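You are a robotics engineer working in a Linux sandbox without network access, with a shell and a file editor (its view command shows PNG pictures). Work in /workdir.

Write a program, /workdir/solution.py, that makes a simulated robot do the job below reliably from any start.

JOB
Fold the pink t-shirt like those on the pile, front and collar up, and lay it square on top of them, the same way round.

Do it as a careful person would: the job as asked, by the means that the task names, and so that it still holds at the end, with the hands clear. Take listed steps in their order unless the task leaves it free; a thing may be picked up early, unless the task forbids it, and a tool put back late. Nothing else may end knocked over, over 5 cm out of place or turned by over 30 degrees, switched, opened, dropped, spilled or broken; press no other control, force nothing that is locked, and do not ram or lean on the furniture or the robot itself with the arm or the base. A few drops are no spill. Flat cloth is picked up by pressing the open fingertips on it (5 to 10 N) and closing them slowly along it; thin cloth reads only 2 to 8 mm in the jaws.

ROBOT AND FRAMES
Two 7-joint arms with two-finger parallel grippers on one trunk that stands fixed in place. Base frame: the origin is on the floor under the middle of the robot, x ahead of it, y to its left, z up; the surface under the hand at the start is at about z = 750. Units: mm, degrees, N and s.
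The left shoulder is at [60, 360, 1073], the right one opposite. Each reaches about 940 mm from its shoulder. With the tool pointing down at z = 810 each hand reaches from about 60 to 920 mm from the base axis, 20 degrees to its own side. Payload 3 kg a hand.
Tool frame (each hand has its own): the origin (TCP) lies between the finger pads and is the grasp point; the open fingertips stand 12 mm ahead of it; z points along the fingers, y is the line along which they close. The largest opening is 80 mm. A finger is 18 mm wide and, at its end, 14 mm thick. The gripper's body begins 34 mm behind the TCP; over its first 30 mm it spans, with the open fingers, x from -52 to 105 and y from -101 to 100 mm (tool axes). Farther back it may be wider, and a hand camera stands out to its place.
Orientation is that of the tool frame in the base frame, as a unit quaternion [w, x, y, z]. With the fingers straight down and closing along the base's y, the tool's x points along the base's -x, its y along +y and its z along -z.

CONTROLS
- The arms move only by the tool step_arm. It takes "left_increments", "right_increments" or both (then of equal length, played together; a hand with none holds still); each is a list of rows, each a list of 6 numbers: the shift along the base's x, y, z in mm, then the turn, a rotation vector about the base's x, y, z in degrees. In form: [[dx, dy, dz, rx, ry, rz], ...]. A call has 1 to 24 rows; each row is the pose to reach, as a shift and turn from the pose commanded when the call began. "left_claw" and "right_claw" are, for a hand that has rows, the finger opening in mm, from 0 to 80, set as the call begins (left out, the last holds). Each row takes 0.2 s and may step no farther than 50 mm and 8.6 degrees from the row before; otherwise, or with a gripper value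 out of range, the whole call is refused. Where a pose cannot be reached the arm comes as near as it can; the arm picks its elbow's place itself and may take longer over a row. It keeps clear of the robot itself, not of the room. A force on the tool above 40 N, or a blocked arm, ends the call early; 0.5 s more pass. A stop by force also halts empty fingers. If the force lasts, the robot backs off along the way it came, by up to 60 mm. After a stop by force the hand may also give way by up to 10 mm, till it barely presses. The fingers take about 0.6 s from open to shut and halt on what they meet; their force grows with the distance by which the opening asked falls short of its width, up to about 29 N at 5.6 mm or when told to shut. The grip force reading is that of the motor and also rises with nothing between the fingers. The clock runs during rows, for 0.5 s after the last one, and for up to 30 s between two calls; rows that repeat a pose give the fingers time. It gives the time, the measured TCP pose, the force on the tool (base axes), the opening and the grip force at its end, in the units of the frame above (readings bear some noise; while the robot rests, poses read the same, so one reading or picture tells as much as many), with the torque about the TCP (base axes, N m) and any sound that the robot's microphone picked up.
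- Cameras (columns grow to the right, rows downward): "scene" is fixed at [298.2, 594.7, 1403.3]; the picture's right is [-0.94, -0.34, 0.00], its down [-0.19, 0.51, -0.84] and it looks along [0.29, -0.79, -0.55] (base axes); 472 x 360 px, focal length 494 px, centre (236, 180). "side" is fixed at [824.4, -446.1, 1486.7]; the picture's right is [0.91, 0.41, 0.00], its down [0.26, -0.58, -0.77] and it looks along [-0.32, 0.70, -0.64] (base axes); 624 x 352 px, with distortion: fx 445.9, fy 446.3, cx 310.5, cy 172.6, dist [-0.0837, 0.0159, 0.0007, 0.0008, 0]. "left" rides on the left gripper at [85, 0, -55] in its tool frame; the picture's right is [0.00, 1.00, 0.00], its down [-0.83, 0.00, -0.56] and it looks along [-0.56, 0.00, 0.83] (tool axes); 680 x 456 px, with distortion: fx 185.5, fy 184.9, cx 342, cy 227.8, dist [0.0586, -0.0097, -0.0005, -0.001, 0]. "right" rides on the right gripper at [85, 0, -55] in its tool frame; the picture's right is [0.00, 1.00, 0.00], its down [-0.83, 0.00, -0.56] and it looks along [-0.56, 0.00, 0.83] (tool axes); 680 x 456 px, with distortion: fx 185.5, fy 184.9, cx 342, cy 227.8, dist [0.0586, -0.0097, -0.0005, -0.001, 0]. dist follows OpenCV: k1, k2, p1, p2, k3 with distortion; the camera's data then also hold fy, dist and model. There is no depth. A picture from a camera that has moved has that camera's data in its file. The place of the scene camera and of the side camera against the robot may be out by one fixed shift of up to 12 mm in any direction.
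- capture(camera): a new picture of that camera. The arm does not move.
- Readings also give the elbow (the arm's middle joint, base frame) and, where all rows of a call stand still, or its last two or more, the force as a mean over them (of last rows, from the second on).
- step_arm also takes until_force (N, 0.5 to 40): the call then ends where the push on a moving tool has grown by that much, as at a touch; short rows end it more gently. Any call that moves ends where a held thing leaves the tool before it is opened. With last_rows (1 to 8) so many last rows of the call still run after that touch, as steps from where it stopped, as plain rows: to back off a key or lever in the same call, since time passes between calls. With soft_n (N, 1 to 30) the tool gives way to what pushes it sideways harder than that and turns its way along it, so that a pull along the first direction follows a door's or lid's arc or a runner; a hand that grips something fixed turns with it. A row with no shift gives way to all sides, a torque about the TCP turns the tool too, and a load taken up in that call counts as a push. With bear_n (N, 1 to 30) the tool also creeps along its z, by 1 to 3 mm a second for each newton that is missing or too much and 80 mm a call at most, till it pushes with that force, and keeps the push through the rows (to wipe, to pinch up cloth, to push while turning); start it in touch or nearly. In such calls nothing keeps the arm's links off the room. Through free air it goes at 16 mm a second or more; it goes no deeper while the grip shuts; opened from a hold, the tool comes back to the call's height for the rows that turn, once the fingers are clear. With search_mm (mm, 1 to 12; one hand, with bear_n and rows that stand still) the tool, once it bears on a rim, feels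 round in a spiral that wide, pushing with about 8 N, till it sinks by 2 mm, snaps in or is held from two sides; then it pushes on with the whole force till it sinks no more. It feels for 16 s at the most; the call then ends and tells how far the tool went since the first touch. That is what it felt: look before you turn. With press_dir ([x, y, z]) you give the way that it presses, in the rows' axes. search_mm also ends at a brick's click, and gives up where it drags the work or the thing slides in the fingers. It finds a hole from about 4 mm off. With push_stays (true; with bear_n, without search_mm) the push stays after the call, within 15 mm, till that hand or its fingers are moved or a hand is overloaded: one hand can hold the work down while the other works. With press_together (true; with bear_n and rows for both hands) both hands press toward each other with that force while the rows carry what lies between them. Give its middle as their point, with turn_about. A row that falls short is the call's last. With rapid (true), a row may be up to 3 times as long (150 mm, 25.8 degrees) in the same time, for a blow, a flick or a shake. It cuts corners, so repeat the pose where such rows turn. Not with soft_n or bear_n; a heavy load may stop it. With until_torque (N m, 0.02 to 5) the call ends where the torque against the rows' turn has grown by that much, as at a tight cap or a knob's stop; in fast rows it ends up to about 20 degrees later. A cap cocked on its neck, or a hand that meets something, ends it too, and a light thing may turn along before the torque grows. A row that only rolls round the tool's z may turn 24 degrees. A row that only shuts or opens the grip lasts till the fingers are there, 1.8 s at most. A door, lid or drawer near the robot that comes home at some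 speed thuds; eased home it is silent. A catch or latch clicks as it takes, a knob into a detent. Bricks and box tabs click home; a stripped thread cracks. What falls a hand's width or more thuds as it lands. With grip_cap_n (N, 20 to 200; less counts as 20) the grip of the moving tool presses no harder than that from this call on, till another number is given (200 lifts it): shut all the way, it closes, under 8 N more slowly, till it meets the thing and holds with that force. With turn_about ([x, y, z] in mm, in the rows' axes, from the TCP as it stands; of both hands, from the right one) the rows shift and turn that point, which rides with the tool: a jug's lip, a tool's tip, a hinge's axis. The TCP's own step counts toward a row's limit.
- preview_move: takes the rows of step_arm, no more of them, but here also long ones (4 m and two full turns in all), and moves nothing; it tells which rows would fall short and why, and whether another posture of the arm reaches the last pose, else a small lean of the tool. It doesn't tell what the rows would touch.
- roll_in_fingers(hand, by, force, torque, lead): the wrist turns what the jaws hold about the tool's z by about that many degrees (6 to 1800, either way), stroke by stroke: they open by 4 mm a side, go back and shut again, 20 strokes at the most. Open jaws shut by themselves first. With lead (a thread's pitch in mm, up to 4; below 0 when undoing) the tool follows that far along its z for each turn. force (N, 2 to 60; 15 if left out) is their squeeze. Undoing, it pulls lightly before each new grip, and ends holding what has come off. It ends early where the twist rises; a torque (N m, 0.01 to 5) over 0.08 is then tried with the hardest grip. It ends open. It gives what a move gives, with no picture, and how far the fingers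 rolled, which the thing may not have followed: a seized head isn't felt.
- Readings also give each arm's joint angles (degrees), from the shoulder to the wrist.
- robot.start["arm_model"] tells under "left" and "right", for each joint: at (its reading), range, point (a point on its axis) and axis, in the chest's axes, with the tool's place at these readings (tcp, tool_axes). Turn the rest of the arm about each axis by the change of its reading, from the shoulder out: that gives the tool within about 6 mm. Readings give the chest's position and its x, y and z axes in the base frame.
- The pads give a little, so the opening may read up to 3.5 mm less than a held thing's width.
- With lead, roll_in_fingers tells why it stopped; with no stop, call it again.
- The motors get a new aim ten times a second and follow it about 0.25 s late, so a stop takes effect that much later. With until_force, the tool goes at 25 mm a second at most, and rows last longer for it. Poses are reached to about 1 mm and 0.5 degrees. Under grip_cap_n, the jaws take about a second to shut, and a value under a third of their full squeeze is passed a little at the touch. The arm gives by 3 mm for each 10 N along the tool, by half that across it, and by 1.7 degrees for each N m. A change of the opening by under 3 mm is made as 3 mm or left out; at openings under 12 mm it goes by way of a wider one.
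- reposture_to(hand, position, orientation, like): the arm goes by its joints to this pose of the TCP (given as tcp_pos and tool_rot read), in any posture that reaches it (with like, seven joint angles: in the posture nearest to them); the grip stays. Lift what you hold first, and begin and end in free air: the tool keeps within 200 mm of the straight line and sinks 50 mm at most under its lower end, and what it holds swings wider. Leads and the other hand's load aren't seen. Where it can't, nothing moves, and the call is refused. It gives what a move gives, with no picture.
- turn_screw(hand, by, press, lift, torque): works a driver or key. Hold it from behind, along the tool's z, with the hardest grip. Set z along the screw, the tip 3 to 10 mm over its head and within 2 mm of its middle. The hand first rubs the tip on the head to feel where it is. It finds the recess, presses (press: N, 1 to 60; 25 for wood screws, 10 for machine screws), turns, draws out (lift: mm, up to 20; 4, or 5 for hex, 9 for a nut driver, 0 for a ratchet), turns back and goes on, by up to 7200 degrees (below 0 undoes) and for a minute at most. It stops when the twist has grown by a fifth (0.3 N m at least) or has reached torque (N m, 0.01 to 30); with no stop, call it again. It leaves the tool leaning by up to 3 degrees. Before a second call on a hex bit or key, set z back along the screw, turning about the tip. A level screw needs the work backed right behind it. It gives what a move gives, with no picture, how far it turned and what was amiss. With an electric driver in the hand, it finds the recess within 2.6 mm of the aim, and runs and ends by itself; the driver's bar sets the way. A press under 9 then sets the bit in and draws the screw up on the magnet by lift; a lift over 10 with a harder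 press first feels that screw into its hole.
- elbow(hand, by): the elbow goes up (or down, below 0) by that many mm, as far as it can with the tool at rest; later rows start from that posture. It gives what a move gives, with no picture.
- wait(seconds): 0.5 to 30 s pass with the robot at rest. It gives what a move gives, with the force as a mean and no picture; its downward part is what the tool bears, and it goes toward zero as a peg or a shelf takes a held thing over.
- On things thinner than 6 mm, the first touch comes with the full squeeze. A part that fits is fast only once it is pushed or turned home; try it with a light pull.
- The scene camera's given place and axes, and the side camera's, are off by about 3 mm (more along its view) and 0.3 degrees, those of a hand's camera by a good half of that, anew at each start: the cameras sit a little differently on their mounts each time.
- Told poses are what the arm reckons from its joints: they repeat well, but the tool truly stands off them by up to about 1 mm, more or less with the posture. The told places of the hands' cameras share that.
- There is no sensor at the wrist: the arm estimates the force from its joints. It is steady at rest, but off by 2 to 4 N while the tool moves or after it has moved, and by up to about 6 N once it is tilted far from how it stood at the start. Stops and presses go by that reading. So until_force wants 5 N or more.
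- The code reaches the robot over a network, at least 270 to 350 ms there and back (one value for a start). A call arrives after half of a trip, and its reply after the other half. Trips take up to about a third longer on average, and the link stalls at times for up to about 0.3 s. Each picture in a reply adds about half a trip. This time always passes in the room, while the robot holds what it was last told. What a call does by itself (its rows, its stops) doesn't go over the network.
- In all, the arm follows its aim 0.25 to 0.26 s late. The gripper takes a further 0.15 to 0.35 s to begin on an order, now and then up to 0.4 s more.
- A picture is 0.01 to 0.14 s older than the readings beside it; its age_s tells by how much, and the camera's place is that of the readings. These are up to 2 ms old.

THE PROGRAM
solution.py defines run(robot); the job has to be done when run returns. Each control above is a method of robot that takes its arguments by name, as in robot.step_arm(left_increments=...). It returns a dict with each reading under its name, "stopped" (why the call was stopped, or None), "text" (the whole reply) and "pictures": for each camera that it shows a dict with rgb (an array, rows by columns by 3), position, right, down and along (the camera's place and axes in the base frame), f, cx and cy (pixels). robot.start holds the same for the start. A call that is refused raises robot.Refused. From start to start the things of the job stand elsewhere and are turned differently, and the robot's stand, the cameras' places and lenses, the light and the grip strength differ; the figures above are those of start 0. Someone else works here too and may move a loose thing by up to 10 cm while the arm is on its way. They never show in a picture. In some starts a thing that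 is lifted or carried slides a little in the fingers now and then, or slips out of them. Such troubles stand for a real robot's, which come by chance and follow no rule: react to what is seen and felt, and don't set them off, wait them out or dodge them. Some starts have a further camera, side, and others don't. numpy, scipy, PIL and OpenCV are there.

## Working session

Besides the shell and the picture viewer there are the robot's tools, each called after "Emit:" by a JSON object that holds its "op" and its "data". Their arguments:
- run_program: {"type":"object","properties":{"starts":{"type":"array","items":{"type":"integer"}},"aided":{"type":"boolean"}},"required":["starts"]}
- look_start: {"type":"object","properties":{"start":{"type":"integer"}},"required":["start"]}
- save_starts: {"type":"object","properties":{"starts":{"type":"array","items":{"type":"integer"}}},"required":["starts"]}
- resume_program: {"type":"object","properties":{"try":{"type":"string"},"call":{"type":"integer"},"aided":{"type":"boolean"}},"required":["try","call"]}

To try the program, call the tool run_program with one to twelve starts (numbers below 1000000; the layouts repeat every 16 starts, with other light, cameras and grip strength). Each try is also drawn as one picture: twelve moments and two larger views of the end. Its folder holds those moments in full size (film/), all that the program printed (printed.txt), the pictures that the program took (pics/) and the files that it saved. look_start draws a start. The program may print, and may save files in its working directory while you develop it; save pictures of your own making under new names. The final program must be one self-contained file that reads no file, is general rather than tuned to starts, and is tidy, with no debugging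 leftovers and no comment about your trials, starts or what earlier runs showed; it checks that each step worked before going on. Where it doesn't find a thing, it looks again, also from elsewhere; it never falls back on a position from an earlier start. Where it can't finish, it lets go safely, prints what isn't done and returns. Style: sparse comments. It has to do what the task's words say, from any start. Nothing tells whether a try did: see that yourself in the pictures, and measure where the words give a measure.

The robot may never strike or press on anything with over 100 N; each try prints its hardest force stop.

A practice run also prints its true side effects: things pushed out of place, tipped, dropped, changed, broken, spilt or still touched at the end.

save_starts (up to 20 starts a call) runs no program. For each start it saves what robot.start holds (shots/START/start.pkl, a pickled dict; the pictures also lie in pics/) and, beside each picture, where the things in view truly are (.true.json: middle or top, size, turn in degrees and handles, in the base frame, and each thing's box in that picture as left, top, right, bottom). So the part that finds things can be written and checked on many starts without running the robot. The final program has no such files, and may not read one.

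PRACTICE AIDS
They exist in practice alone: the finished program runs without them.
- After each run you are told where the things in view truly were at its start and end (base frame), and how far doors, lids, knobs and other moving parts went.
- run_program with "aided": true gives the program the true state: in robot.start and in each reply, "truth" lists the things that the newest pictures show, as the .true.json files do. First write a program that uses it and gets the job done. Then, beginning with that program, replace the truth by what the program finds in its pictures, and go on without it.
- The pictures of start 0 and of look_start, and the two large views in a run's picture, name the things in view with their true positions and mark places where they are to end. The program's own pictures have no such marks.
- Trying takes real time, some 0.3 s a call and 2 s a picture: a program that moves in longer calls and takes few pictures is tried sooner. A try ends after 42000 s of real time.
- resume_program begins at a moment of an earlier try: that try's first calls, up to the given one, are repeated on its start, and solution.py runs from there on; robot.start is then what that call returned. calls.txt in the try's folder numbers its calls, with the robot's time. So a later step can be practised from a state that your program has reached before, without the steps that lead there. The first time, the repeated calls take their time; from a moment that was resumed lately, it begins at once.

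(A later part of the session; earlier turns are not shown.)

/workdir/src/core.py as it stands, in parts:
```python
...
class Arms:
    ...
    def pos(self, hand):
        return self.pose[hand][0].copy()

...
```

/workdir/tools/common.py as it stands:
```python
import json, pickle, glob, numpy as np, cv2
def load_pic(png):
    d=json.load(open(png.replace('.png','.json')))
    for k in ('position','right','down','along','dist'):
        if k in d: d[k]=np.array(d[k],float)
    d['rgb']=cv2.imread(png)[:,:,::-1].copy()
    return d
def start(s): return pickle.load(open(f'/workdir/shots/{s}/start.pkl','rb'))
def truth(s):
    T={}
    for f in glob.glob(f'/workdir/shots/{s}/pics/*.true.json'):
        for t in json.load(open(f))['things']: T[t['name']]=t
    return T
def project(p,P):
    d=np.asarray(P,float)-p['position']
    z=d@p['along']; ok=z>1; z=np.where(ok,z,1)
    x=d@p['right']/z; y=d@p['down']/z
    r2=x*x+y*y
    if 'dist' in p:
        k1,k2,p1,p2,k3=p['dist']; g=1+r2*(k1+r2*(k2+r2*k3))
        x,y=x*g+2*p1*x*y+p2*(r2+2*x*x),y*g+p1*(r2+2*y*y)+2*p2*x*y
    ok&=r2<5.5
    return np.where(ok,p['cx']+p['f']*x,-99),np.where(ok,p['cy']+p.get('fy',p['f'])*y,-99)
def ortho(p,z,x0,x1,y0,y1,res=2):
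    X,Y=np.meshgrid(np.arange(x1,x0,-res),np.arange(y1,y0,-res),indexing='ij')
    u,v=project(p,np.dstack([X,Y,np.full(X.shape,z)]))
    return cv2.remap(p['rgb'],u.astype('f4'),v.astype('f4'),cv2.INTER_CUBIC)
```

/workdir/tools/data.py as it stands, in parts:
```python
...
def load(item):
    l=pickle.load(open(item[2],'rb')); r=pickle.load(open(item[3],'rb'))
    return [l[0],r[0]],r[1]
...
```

View /workdir/v/a.png

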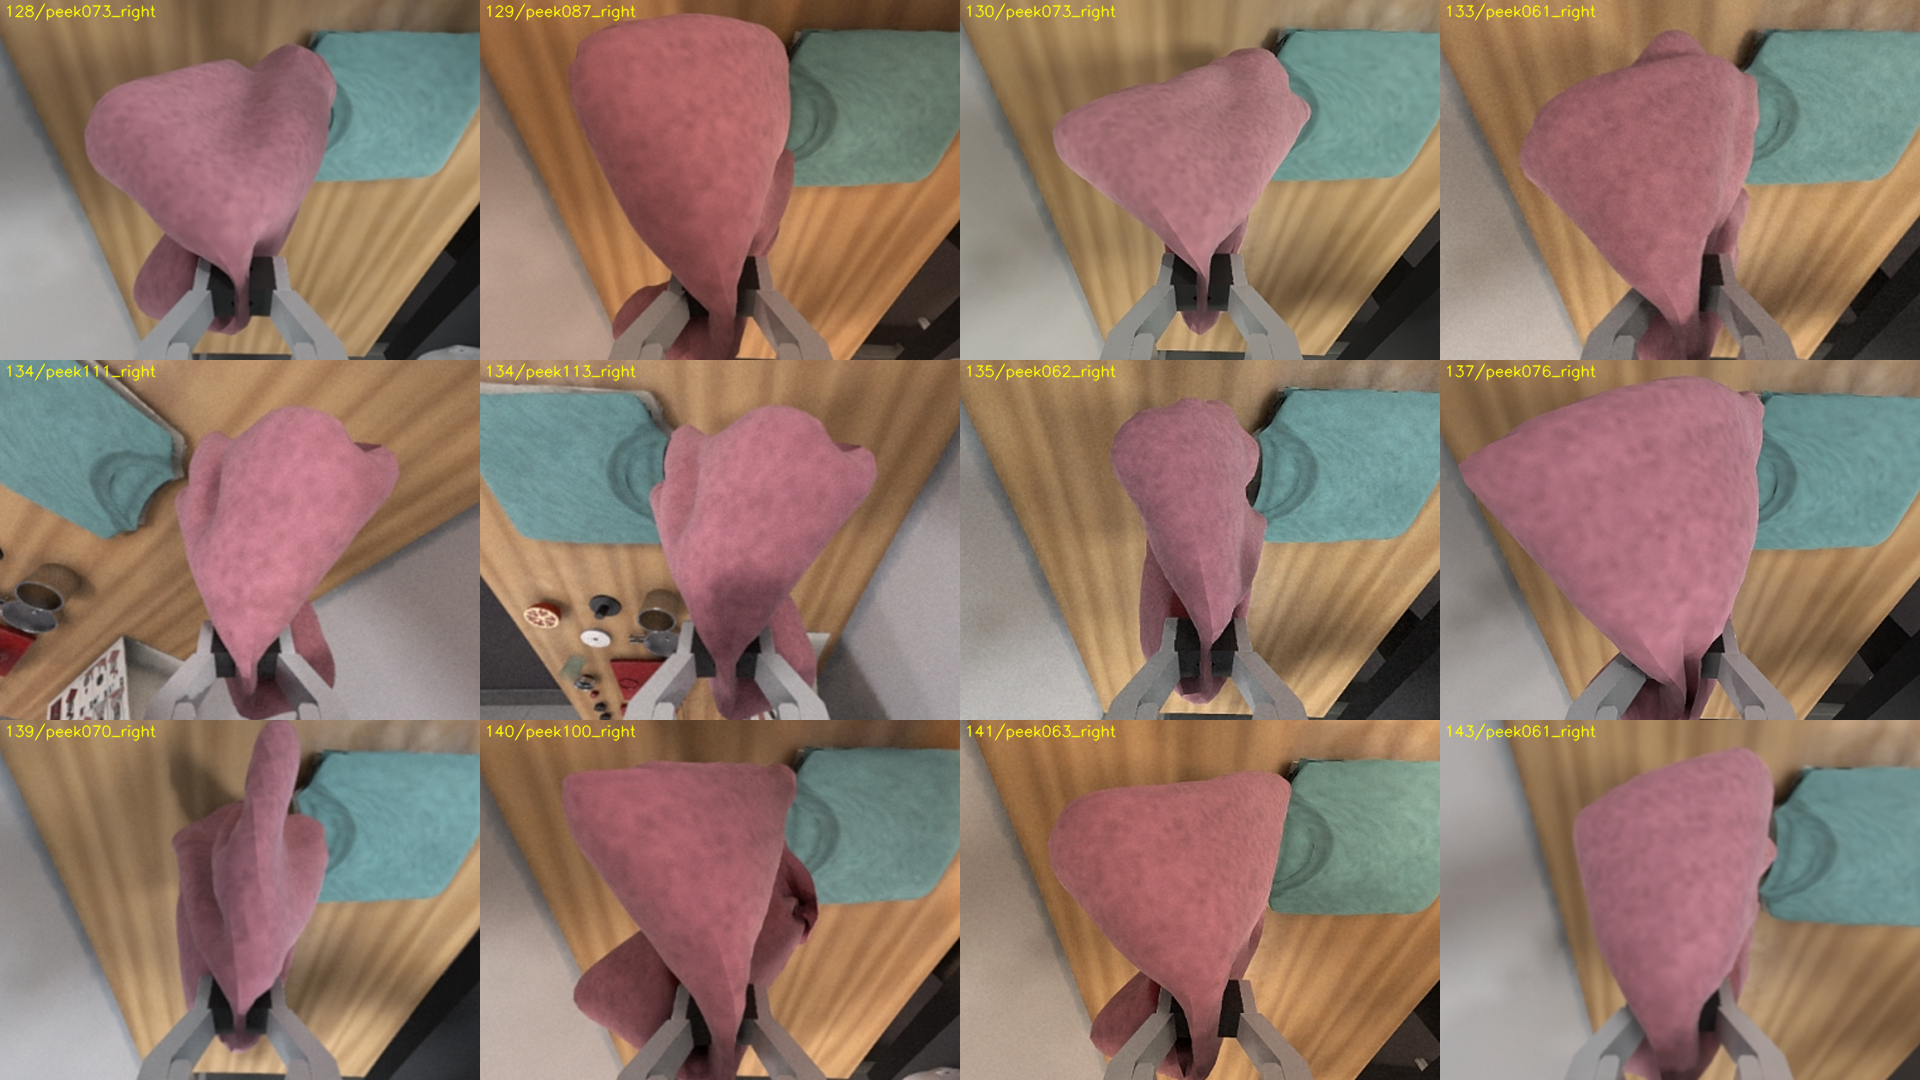

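```bash
cd /workdir && sed -n '/FLAWS/,$p' runs/017_start141/log.txt | cut -c1-230 | head -48; F=""; for x in 129:023 129:041 134:022 134:041 137:024 137:033 140:023 140:031 140:051 138:028 138:037 138:057 138:066 138:083 138:102 135:086; do F="$F runs/017_start${x%:*}/cap${x#*:}_right.pkl"; done; python tools/top.py 4 450 $F
```

```text
  FLAWS ['it is not smooth']
  MISHAP it is not smooth
  SHIRT err 49.2 [632,-699.5] 119.1 scale [86,86] crease [0,400] area 34.1
  TRUNK err 7.5 [644.9,-619] 275.3 scale [46.2,58.8]
#68 press<pinch t=169.5 +3.1 6r 45s l [506,260,1163] f[1,0,-1] g26.0 j3=6 | r [693,-651,816] f[-2,0,2] g49.8 j3=25 
#69 press<pinch t=170.7 +1.2 1r 61s r [693,-650,814] f[-2,1,3] g49.8 j3=25 
#70 pinch<pick_up t=173.0 +2.3 1r 90s r [693,-651,814] f[-2,2,3] g5.6 j3=25 
#71 pick_up<spread t=175.5 +2.5 8r 86s r [693,-651,1183] f[-2,-1,-1] g5.6 j3=33 
  place 29.0 [620,40] -105.0
#72 take_lowest_point<open_out t=182.7 +7.2 24r 253s l [623,-55,1066] f[1,-2,-2] g59.9 j3=12 | r [475,-499,932] f[0,-1,-1] g5.3 j3=37 
#73 take_lowest_point<open_out t=184.6 +1.9 1r 41s l [610,-122,1054] f[0,-1,-1] g59.9 j3=12 | r [465,-539,894] f[0,0,1] g5.3 j3=34 
#75 press<pinch t=188.2 +3.6 12r 58s l [516,-425,907] f[2,-1,-1] g42.0 j3=22 
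  MISHAP an arm fell short
  place 29.0 [620,40] -105.0
#76 take_lowest_point<open_out t=196.2 +8.0 24r 160s l [636,10,1077] f[0,-1,-1] g59.9 j3=0 | r [488,-456,970] f[0,1,0] g5.3 j3=41 
#77 take_lowest_point<open_out t=197.7 +1.5 2r 31s l [607,-125,1051] f[1,-1,-1] g59.9 j3=2 | r [466,-540,894] f[0,-1,0] g5.3 j3=36 
#79 press<pinch t=201.6 +3.9 12r 66s l [531,-400,920] f[1,-2,-1] g42.0 j3=12 
  MISHAP an arm fell short
#80 set_down<recover t=202.7 +1.1 1r 23s r [466,-538,875] f[-1,0,1] g5.3 j3=35 
#81 set_down<recover t=205.5 +2.8 2r 53s l [531,-400,960] f[2,0,-1] g45.9 j3=12 | r [464,-541,913] f[0,0,1] g45.4 j3=36 
#82 set_down<recover t=208.1 +2.6 3r 5s l [548,-308,1029] f[1,-1,0] g45.9 j3=17 
#83 set_down<recover t=209.4 +1.3 2r 3s r [446,-538,983] f[-2,-1,1] g45.4 j3=31 
#84 look<recover t=212.3 +2.9 6r 5s l [561,-71,1161] f[2,0,0] g45.9 j3=-2 | r [559,-431,1163] f[0,1,1] g45.4 j3=55 
#86 cap right [[532,-442,773],[493,-501,775],[439,-562,784],[483,-583,777]] neck [450,-494,774] open 0.18 top 840.0
  SHIRT err 43.0 [572.9,-598.2] 112.6 scale [86,86] crease [0,400] area 26.9
  TRUNK err 24.0 [446.5,-554.6] 174.4 scale [40.1,58.3]
#87 press<pinch t=216.0 +3.7 7r 30s l [447,-134,1162] f[1,-1,-1] g45.9 j3=1 | r [484,-514,778] f[0,0,6] g50.4 j3=28 
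#88 pinch<pick_up t=218.5 +2.5 1r 84s r [485,-514,778] f[0,-1,8] g9.0 j3=28 
  place 29.0 [620,40] -105.0
#89 take_lowest_point<open_out t=226.1 +7.6 24r 203s l [623,-58,1065] f[0,-2,-1] g59.9 j3=-8 | r [477,-497,932] f[-1,-1,1] g8.1 j3=41 
#90 take_lowest_point<open_out t=228.1 +2.0 1r 48s l [609,-126,1052] f[1,0,-1] g59.9 j3=-6 | r [465,-540,893] f[-1,0,1] g8.1 j3=38 
#92 press<pinch t=230.7 +2.6 10r 49s l [458,-399,934] f[0,-1,-1] g42.0 j3=8 
  MISHAP an arm fell short
#93 set_down<recover t=232.4 +1.7 1r 34s r [465,-540,874] f[-1,1,0] g8.1 j3=48 
#94 set_down<recover t=234.4 +2.0 2r 37s l [458,-399,934] f[1,0,0] g45.9 j3=8 | r [466,-540,914] f[-2,1,2] g46.2 j3=51 
#95 set_down<recover t=236.1 +1.7 3r 26s l [456,-298,1004] f[2,-1,0] g45.9 j3=9 
#96 set_down<recover t=238.1 +2.0 2r 7s r [465,-541,983] f[0,1,3] g46.2 j3=45 
#97 look<recover t=240.0 +1.9 5r 4s l [559,-70,1163] f[0,0,1] g45.9 j3=-6 | r [560,-430,1163] f[0,0,1] g46.2 j3=76 
#99 cap right [[376,-500,704],[399,-484,782],[438,-571,794],[477,-526,782]] neck [368,-516,752] open 0.15 top 826.0
  SHIRT err 47.1 [312.2,-559] -57.0 scale [86,86] crease [0,400] area 23.9
  TRUNK err 13.2 [438.6,-555.5] 177.3 scale [40.5,44.6]
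#100 press<pinch t=244.6 +4.6 7r 40s l [391,-138,1162] f[1,-1,-1] g45.9 j3=-1 | r [428,-520,779] f[-2,0,13] g50.1 j3=34 
#101 pinch<pick_up t=250.6 +6.0 1r 207s r [428,-519,779] f[-3,2,16] g5.3 j3=35 
  place 29.0 [620,40] -105.0
#102 take_lowest_point<open_out t=258.4 +7.8 24r 139s l [637,14,1078] f[2,-1,0] g59.9 j3=-14 | r [488,-456,970] f[-1,-1,1] g4.5 j3=51 
#103 take_lowest_point<open_out t=259.8 +1.4 2r 20s l [608,-123,1051] f[-1,-2,-1] g59.9 j3=-9 | r [466,-539,894] f[-1,0,0] g4.5 j3=48 
#105 press<pinch t=263.1 +3.3 9r 43s l [565,-306,768] f[1,0,4] g42.0 j3=7 
#106 pinch<take_lowest_point t=265.8 +2.7 1r 46s l [565,-307,768] f[2,-1,6] g4.5 j3=7 
```

View /workdir/v/a.png

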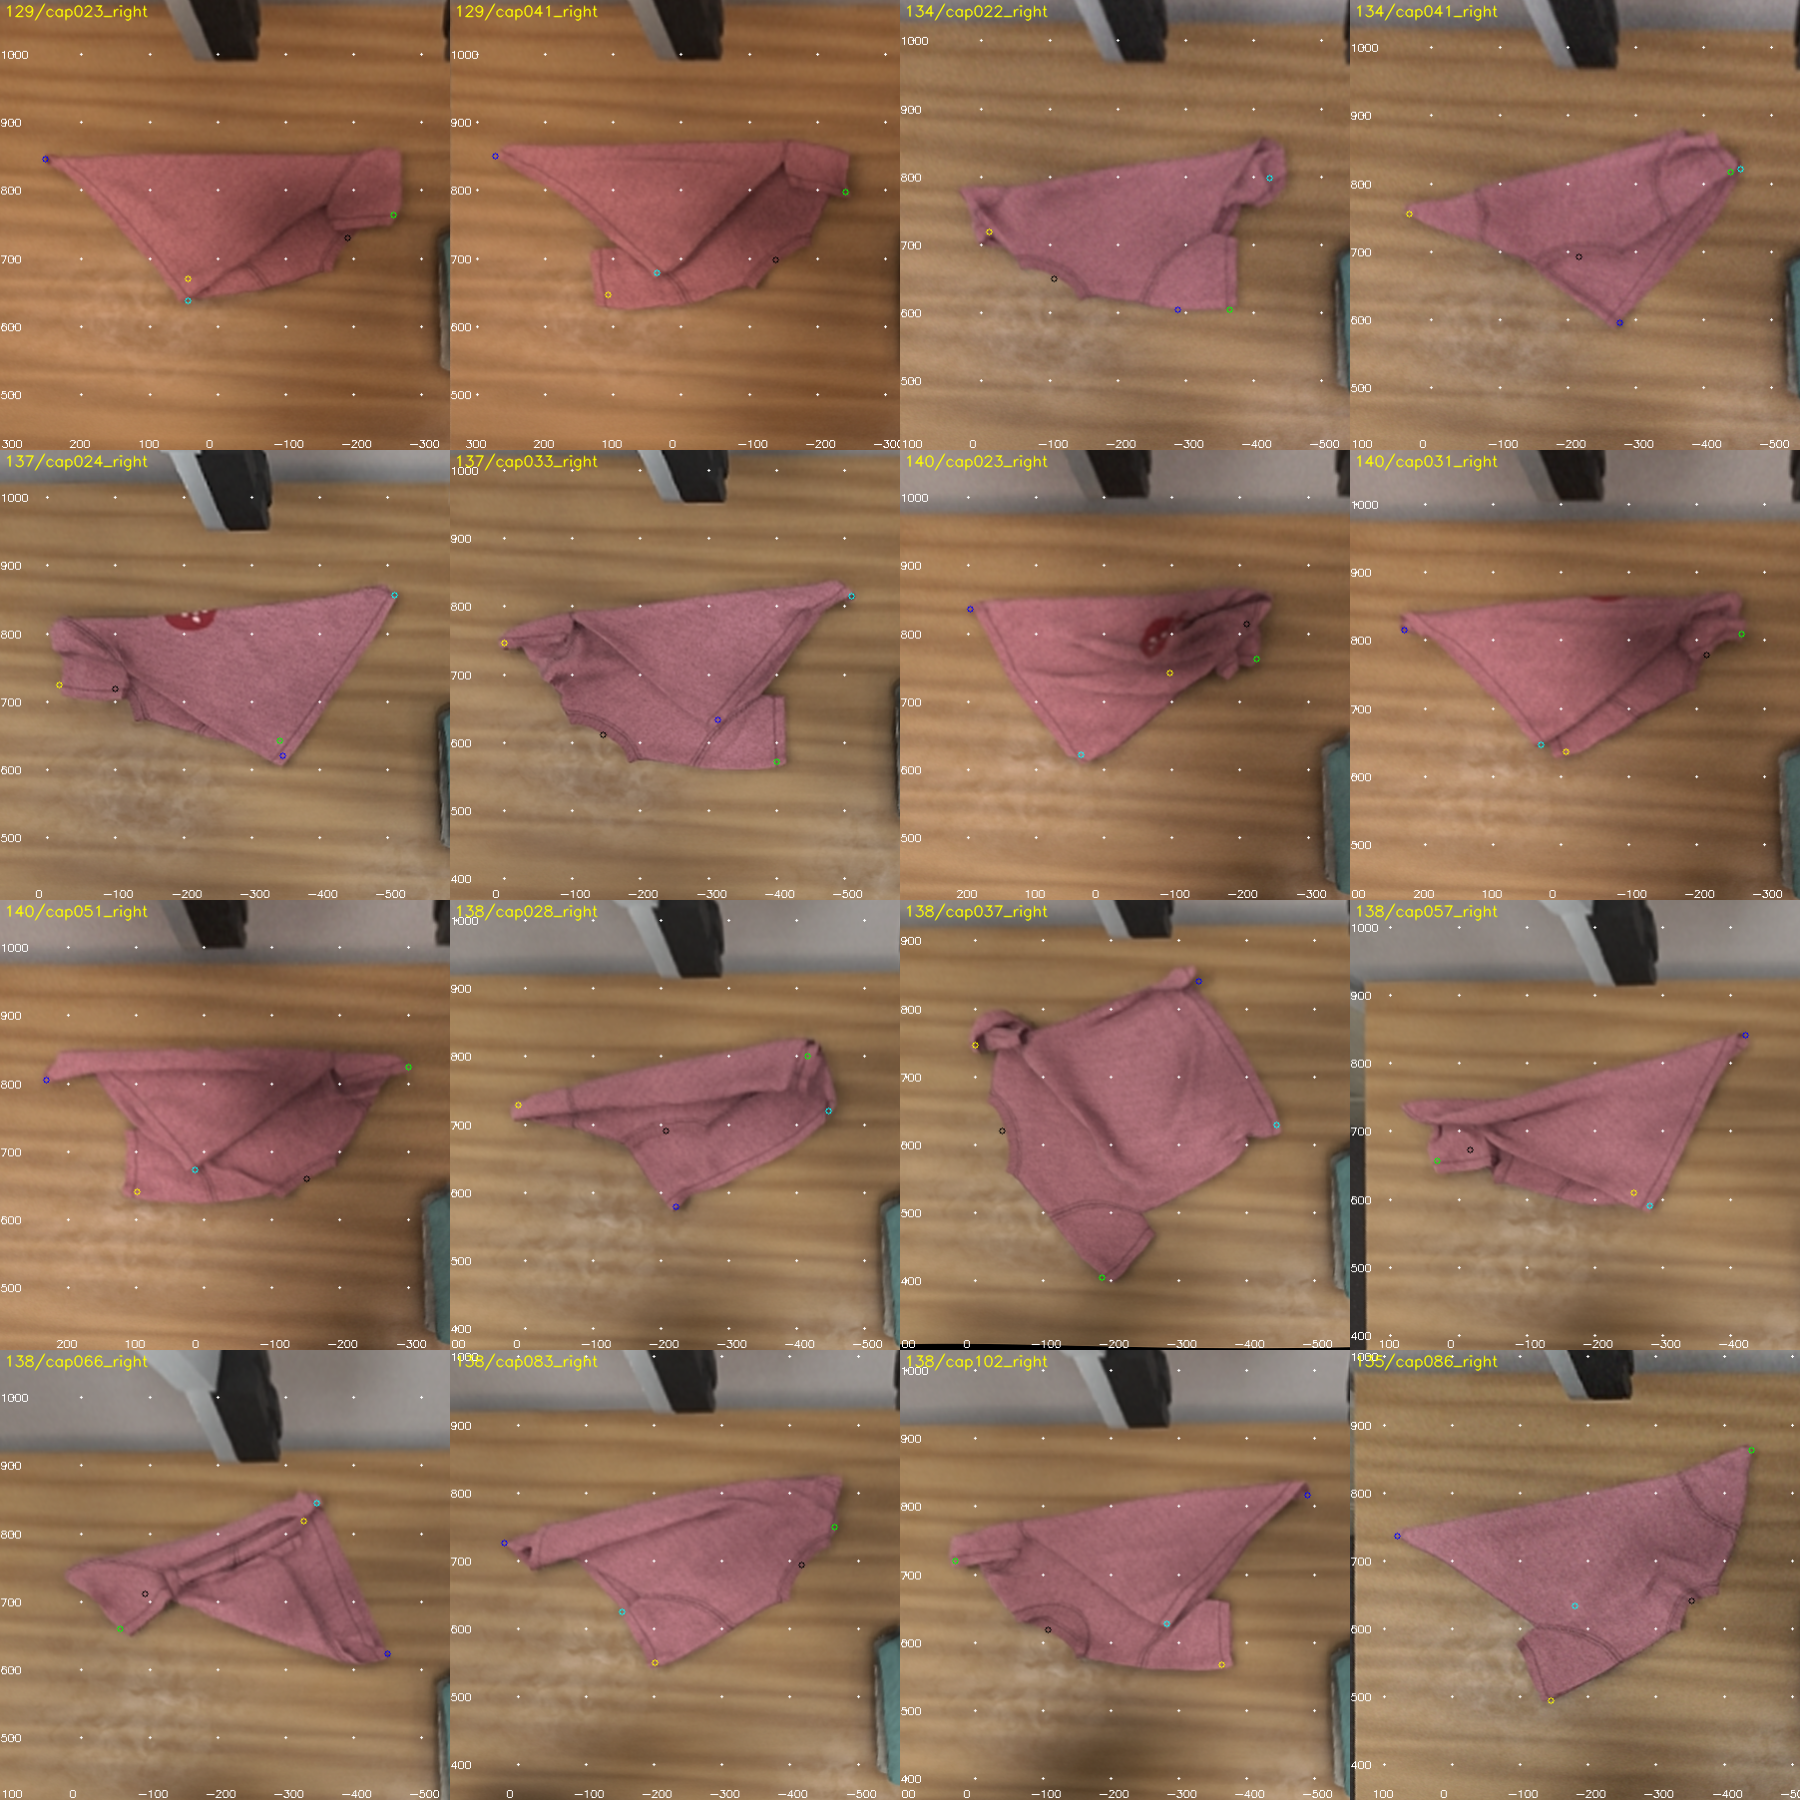

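```bash
cd /workdir
cat tools/dry.py src/ghost.py tools/replay.py tools/margins.py; ls shots; ls runs | grep -E "start(4|8|20|24|36|40|52|56)$"
```

```text
# dry run of solution.py against a fake robot that only checks the call format
import sys, runpy, numpy as np
sys.path.insert(0,'/workdir/tools')
from common import *
from scipy.spatial.transform import Rotation as Rot
class Fake:
    class Refused(Exception): pass
    def __init__(s,n):
        s.pile={0:(540,-415),12:(540,-415),1:(640,-415),2:(540,-664),3:(540,-664),5:(540,-714),6:(590,-614),7:(540,-614),9:(590,-664),10:(490,-614),11:(490,-614),14:(490,-614),13:(640,-614),15:(640,-664),4:(958,-53),8:(887,-124)}[n%16]; n%=16; s.start=start(n); s.start['truth']=list(truth(n).values()); s.st={k:v for k,v in s.start.items() if k not in('pictures',)}
    def step_arm(s,**a):
        k=3 if a.get('rapid') else 1; n=set()
        for h in('left','right'):
            if h+'_increments' not in a: assert h+'_claw' not in a; continue
            rows=np.array(a[h+'_increments']); assert 1<=len(rows)<=24; n.add(len(rows))
            P=np.vstack([np.zeros(6),rows])
            assert np.linalg.norm(np.diff(P[:,:3],axis=0),axis=1).max()<=50*k
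            Rr=Rot.from_rotvec(P[:,3:],degrees=True); assert np.degrees((Rr[1:]*Rr[:-1].inv()).magnitude()).max()<=8.6*k
            s.st[h+'_tcp_pos']=list(np.array(s.st[h+'_tcp_pos'])+rows[-1,:3])
            q=s.st[h+'_tool_rot']; q=(Rr[-1]*Rot.from_quat(q[1:]+q[:1])).as_quat(); s.st[h+'_tool_rot']=[q[3],q[0],q[1],q[2]]
            if h+'_claw' in a: s.st[h+'_finger_gap']=max(3,a[h+'_claw'])
        assert len(n)==1
        s.st['t']+=0.2*n.pop()+0.85
        return dict(s.st)
    def preview_move(s,**a): return {'text':'ok'}
    def capture(s,camera):
        s.st['t']+=.5
        return dict(stopped=None,truth=s.start['truth'],pictures=s.start['pictures'])
if __name__=='__main__':
    import os
    for n in sys.argv[1:]: os.environ['START']=n; runpy.run_path('/workdir/solution.py')['run'](Fake(int(n)))

# free-air rehearsal: the cloth is imagined, the arms are real
def setup(spy):
    global TABLE_Z
    rng = np.random.default_rng(START); G = {'front': (START // 16) % 2 == 1, 'mask': None}
    variant(); TAIL = [150, 400, 250][START % 3]
    def shape(centre, angle, creases):
        pts = places(Shirt.DEPTH > 0) - Shirt.ANCHOR
        for c in creases: pts = Shirt.creased(pts, c)
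        m = np.zeros(Shirt.DEPTH.shape, bool); ij = np.round(cells(centre + turned(pts, angle))).astype(int)
        m[ij[:, 0].clip(0, m.shape[0] - 1), ij[:, 1].clip(0, m.shape[1] - 1)] = True
        return closed(m, 4)
    old_place = Table.best_place
    def bp(s, *a):
        r = old_place(s, *a); G['place'] = r; return r
    Table.best_place = bp
    real_cloth, real_survey, real_pile = Job.cloth, Job.survey, Job.find_pile
    def cloth(s, views):
        w = [f.name for f in traceback.extract_stack()]
        if 'survey' in w: return real_cloth(s, views)
        _, c, a = G['place']
        if 'take_lowest_point' in w: return drawn(c + turned([(TAIL, 0), (TAIL + 70, 70), (590, 70), (590, -70), (TAIL + 70, -70)], a))
        if 'stretch_and_lay' in w: return shape(c + turned((-85, 0), a), a + 4, [(0, 90)])
        if 'lay_by_hem' in w: G['front'] = False; G['cr'] = []; return shape(c, a, [])
        if 'fold_side' in w:
            G['n'] = G.get('n', 0) + 1
            G['cr'].append((G['side'] * 90, 88))
            return shape(c, a, G['cr'])
        if 'fold_half' in w: return shape(c, a, G['cr'] + [(180, 16) if G['in'] @ direction(a) > 0 else (0, -16)])
        return drawn(s.pile.centre + rng.uniform(-12, 12, 2) + turned([(110, 90), (110, -90), (-110, -90), (-110, 90)], s.pile.angle + rng.uniform(-6, 6)))
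    Slab.furrows = lambda s, v: G.setdefault('fu', [0.0, 0.3][:1 + START // 32]).pop()
    Job.cloth = cloth; Job.front_up = lambda s, m: G['front'] or any(f.name == 'flaws' for f in traceback.extract_stack())
    fs, fo = Job.fold_side, Job.fold
    def fold_side(s, shirt, side, *a): G['side'] = side; return fs(s, shirt, side, *a)
    def fold(s, folds, *a): G['in'] = folds[0][2] - folds[0][0].xy; return fo(s, folds, *a)
    Job.fold_side, Job.fold = fold_side, fold
    def find_pile(s):
        if s.pile is None:
            try: real_pile(s)
            except Trouble:
                if REAL: raise
                s.pile = Pile.__new__(Pile); s.pile.centre = np.array(spy.r.pile[:2]); s.pile.angle = 0.0; s.pile.size = np.array([221., 186]); s.pile.mask = drawn(s.pile.centre + [(105, 86), (105, -86), (-105, -86), (-105, 86)])
            global at
            at = lambda xy, height: np.array([xy[0], xy[1], TABLE_Z + height + (72 if REAL else 0)])
    Job.find_pile = find_pile
    Arms.force = lambda s, h: np.array([0, 0, 8.0])
    Arms.gap = lambda s, h: max(4.0, s.last[h + '_finger_gap'])
    mv = Arms.move
    def move(s, legs, *a, **k):
        if 'until_force' in k: legs = [({h: s.shifted(h, (0.2 if START % 2 else 0.01) * (p[0] - s.pos(h))) for h, p in legs[0][0].items()}, 5)]; k = {}
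        bad = [(h, np.round(r[h][0]), round(slack(h, *r[h]))) for r in s.rows(legs, 40) for h in HANDS if slack(h, *r[h]) < 0]
        if bad: log('  SLACK', min(bad, key=lambda b: b[2]))
        why = mv(s, legs, *a, **k)
        if why: log('  WHY', why[:100], {h: np.array(s.last[h + '_joint angles']).round().tolist() for h in HANDS})
        if why and 'force' in why: raise Cap()
    Arms.move = move
# replay.py RUN start:cap ... : the spreading decision on saved pictures
import sys,pickle,glob,os,numpy as np
sys.path.insert(0,'/workdir/tools')
from dry import Fake
src=''.join(open('/workdir/src/%s.py'%n).read() for n in('core','shirt','job')); exec(src)
def views(run,s,n):
    d='/workdir/runs/%s_start%s/'%(run,s)
    l=pickle.load(open(d+'cap%03d_left.pkl'%(n-1),'rb')); r=pickle.load(open(d+'cap%03d_right.pkl'%n,'rb'))
    return [View(l[0]),View(r[0])], r[1]
JOBS={}
def job(run,s):
    if (run,s) not in JOBS:
        j=Job(Fake(int(s))); j.table=Table(j.views+views(run,s,3)[0]); JOBS[run,s]=j
    return JOBS[run,s]
if __name__=='__main__':
  run=sys.argv[1]
  for a in sys.argv[2:]:
    s,n=a.split(':'); j=job(run,s); j.views,t=views(run,s,int(n)); m=j.cloth(j.views); sh=Shirt(m)
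    print(a,'err %.1f area %d'%(sh.error,area(m)/1e3),'crease',sh.crease.round(),'scale',sh.scale.round(2))
    for name,p in(('hem',HEM),('slv',SLEEVE)):
        for side in(1,-1):
            pt=mirrored(p,side); g=sh.place(pt); tip=tip_near(m,g,g-sh.edge.mean(axis=0)); twin=pt-2*sh.beyond(pt)*direction(sh.crease[0])
            T=np.array(t['own_corners'])[:,:2]; d=np.linalg.norm(T-tip,axis=1)
            print('   ',name,g.round(),'tip',tip.round(),'ang %d'%corner_angle(m,tip),'cov %d %d'%(sample(Shirt.DEPTH,twin+Shirt.ANCHOR,-200),sh.beyond(pt)),'ok' if sh.corner(pt) is not None else '--','true',d.argmin(),int(d.min()),'space %d'%j.table.space(tip))
        c=[sh.corner(mirrored(p,side)) for side in(1,-1)]
        if all(x is not None for x in c): print('    margin',max(pair_margin(*c,850),pair_margin(*c[::-1],850)).round(), np.linalg.norm(c[0]-c[1]).round())
import sys,runpy,numpy as np
sys.path.insert(0,'/workdir/tools')
from dry import Fake
src=''.join(open('/workdir/src/%s.py'%n).read() for n in('core','shirt','job')); exec(src)
for n in map(int,sys.argv[1:]):
    j=Job(Fake(n)); j.survey()
    for BOTH_HANDS in (False,True):
      out=[]
      for side in (1,-1):
        f=lambda place: j.folding_margins(place)+[pair_margin(place(-180, side * 145), place(-180, -side * 145), LOW_REACH), pair_margin(place(235, side * 145), place(235, -side * 145), HIGH_REACH) + 15]
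        s,c,a=j.table.best_place(f,np.arange(-80,81,5)+(0 if side>0 else 180))
        m=np.array([float(np.ravel(x)[0]) for x in f(lambda *xy: c[None]+turned(xy,a))])
        out+=[side,round(s),c,a,'sp',m[:10].min().round(),'sd',m[10:-3].min().round(),'hf',m[-3].round(),'lay',m[-2:].min().round(),'|']
      print(n,int(BOTH_HANDS),*out)
0
1
10
11
12
13
14
15
2
3
4
5
6
7
8
9
005_start8
```

```bash
cd /workdir && cat tools/common.py tools/sheet.py; python tools/sheet.py v/a.png 3 620 shots/4/pics/000_scene.png shots/4/pics/000_left.png shots/4/pics/000_right.png shots/8/pics/000_scene.png shots/8/pics/000_left.png shots/8/pics/000_right.png; python - <<'E'
import json,glob
for k in (4,8):
    seen={}
    for f in glob.glob(f'/workdir/shots/{k}/pics/*true.json'):
        for t in json.load(open(f))['things']: seen[t['name']]=t
    for t in seen.values(): print(k,t['name'],t['centre'],t.get('size'),t.get('yaw'))
E
```

```text
import json, pickle, glob, numpy as np, cv2
def load_pic(png):
    d=json.load(open(png.replace('.png','.json')))
    for k in ('position','right','down','along','dist'):
        if k in d: d[k]=np.array(d[k],float)
    d['rgb']=cv2.imread(png)[:,:,::-1].copy()
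    return d
def start(s): return pickle.load(open(f'/workdir/shots/{s}/start.pkl','rb'))
def truth(s):
    T={}
    for f in glob.glob(f'/workdir/shots/{s}/pics/*.true.json'):
        for t in json.load(open(f))['things']: T[t['name']]=t
    return T
def project(p,P):
    d=np.asarray(P,float)-p['position']
    z=d@p['along']; ok=z>1; z=np.where(ok,z,1)
    x=d@p['right']/z; y=d@p['down']/z
    r2=x*x+y*y
    if 'dist' in p:
        k1,k2,p1,p2,k3=p['dist']; g=1+r2*(k1+r2*(k2+r2*k3))
        x,y=x*g+2*p1*x*y+p2*(r2+2*x*x),y*g+p1*(r2+2*y*y)+2*p2*x*y
    ok&=r2<5.5
    return np.where(ok,p['cx']+p['f']*x,-99),np.where(ok,p['cy']+p.get('fy',p['f'])*y,-99)
def ortho(p,z,x0,x1,y0,y1,res=2):
    X,Y=np.meshgrid(np.arange(x1,x0,-res),np.arange(y1,y0,-res),indexing='ij')
    u,v=project(p,np.dstack([X,Y,np.full(X.shape,z)]))
    return cv2.remap(p['rgb'],u.astype('f4'),v.astype('f4'),cv2.INTER_CUBIC)
import sys, cv2, numpy as np
def sheet(imgs, cols, w, labels=None):
    ims=[]
    for i,im in enumerate(imgs):
        if isinstance(im,str): im=cv2.imread(im)
        if im is None: im=np.zeros((10,15,3),np.uint8)
        if im.ndim==2: im=cv2.cvtColor(im,cv2.COLOR_GRAY2BGR)
        im=cv2.resize(im,(w,int(im.shape[0]*w/im.shape[1])),interpolation=cv2.INTER_AREA if w<im.shape[1] else cv2.INTER_CUBIC)
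        if labels: cv2.putText(im,str(labels[i]),(4,16),0,0.5,(0,255,255),1,cv2.LINE_AA)
        ims.append(im)
    h=max(i.shape[0] for i in ims)
    rows=(len(ims)+cols-1)//cols
    out=np.zeros((rows*h,cols*w,3),np.uint8)
    for i,im in enumerate(ims):
        out[i//cols*h:i//cols*h+im.shape[0],i%cols*w:(i%cols+1)*w]=im
    return out
if __name__=='__main__':
    out,cols,w=sys.argv[1],int(sys.argv[2]),int(sys.argv[3])
    fs=sys.argv[4:]
    cv2.imwrite(out,sheet(fs,cols,w,['/'.join(f.split('/')[-3:]).replace('pics/','').replace('.png','') for f in fs]))
4 pink t-shirt [727.0, 237.0, 772.0] None None
4 folded teal t-shirt [958.0, -53.0, 781.0] [189.0, 229.0, 21.0] -44.0
4 folded cream t-shirt [962.0, -43.0, 760.0] [189.0, 229.0, 21.0] -46.0
8 pink t-shirt [642.0, 240.0, 772.0] None None
8 folded teal t-shirt [887.0, -124.0, 781.0] [189.0, 229.0, 21.0] -44.0
8 folded cream t-shirt [891.0, -114.0, 760.0] [189.0, 229.0, 21.0] -46.0
```

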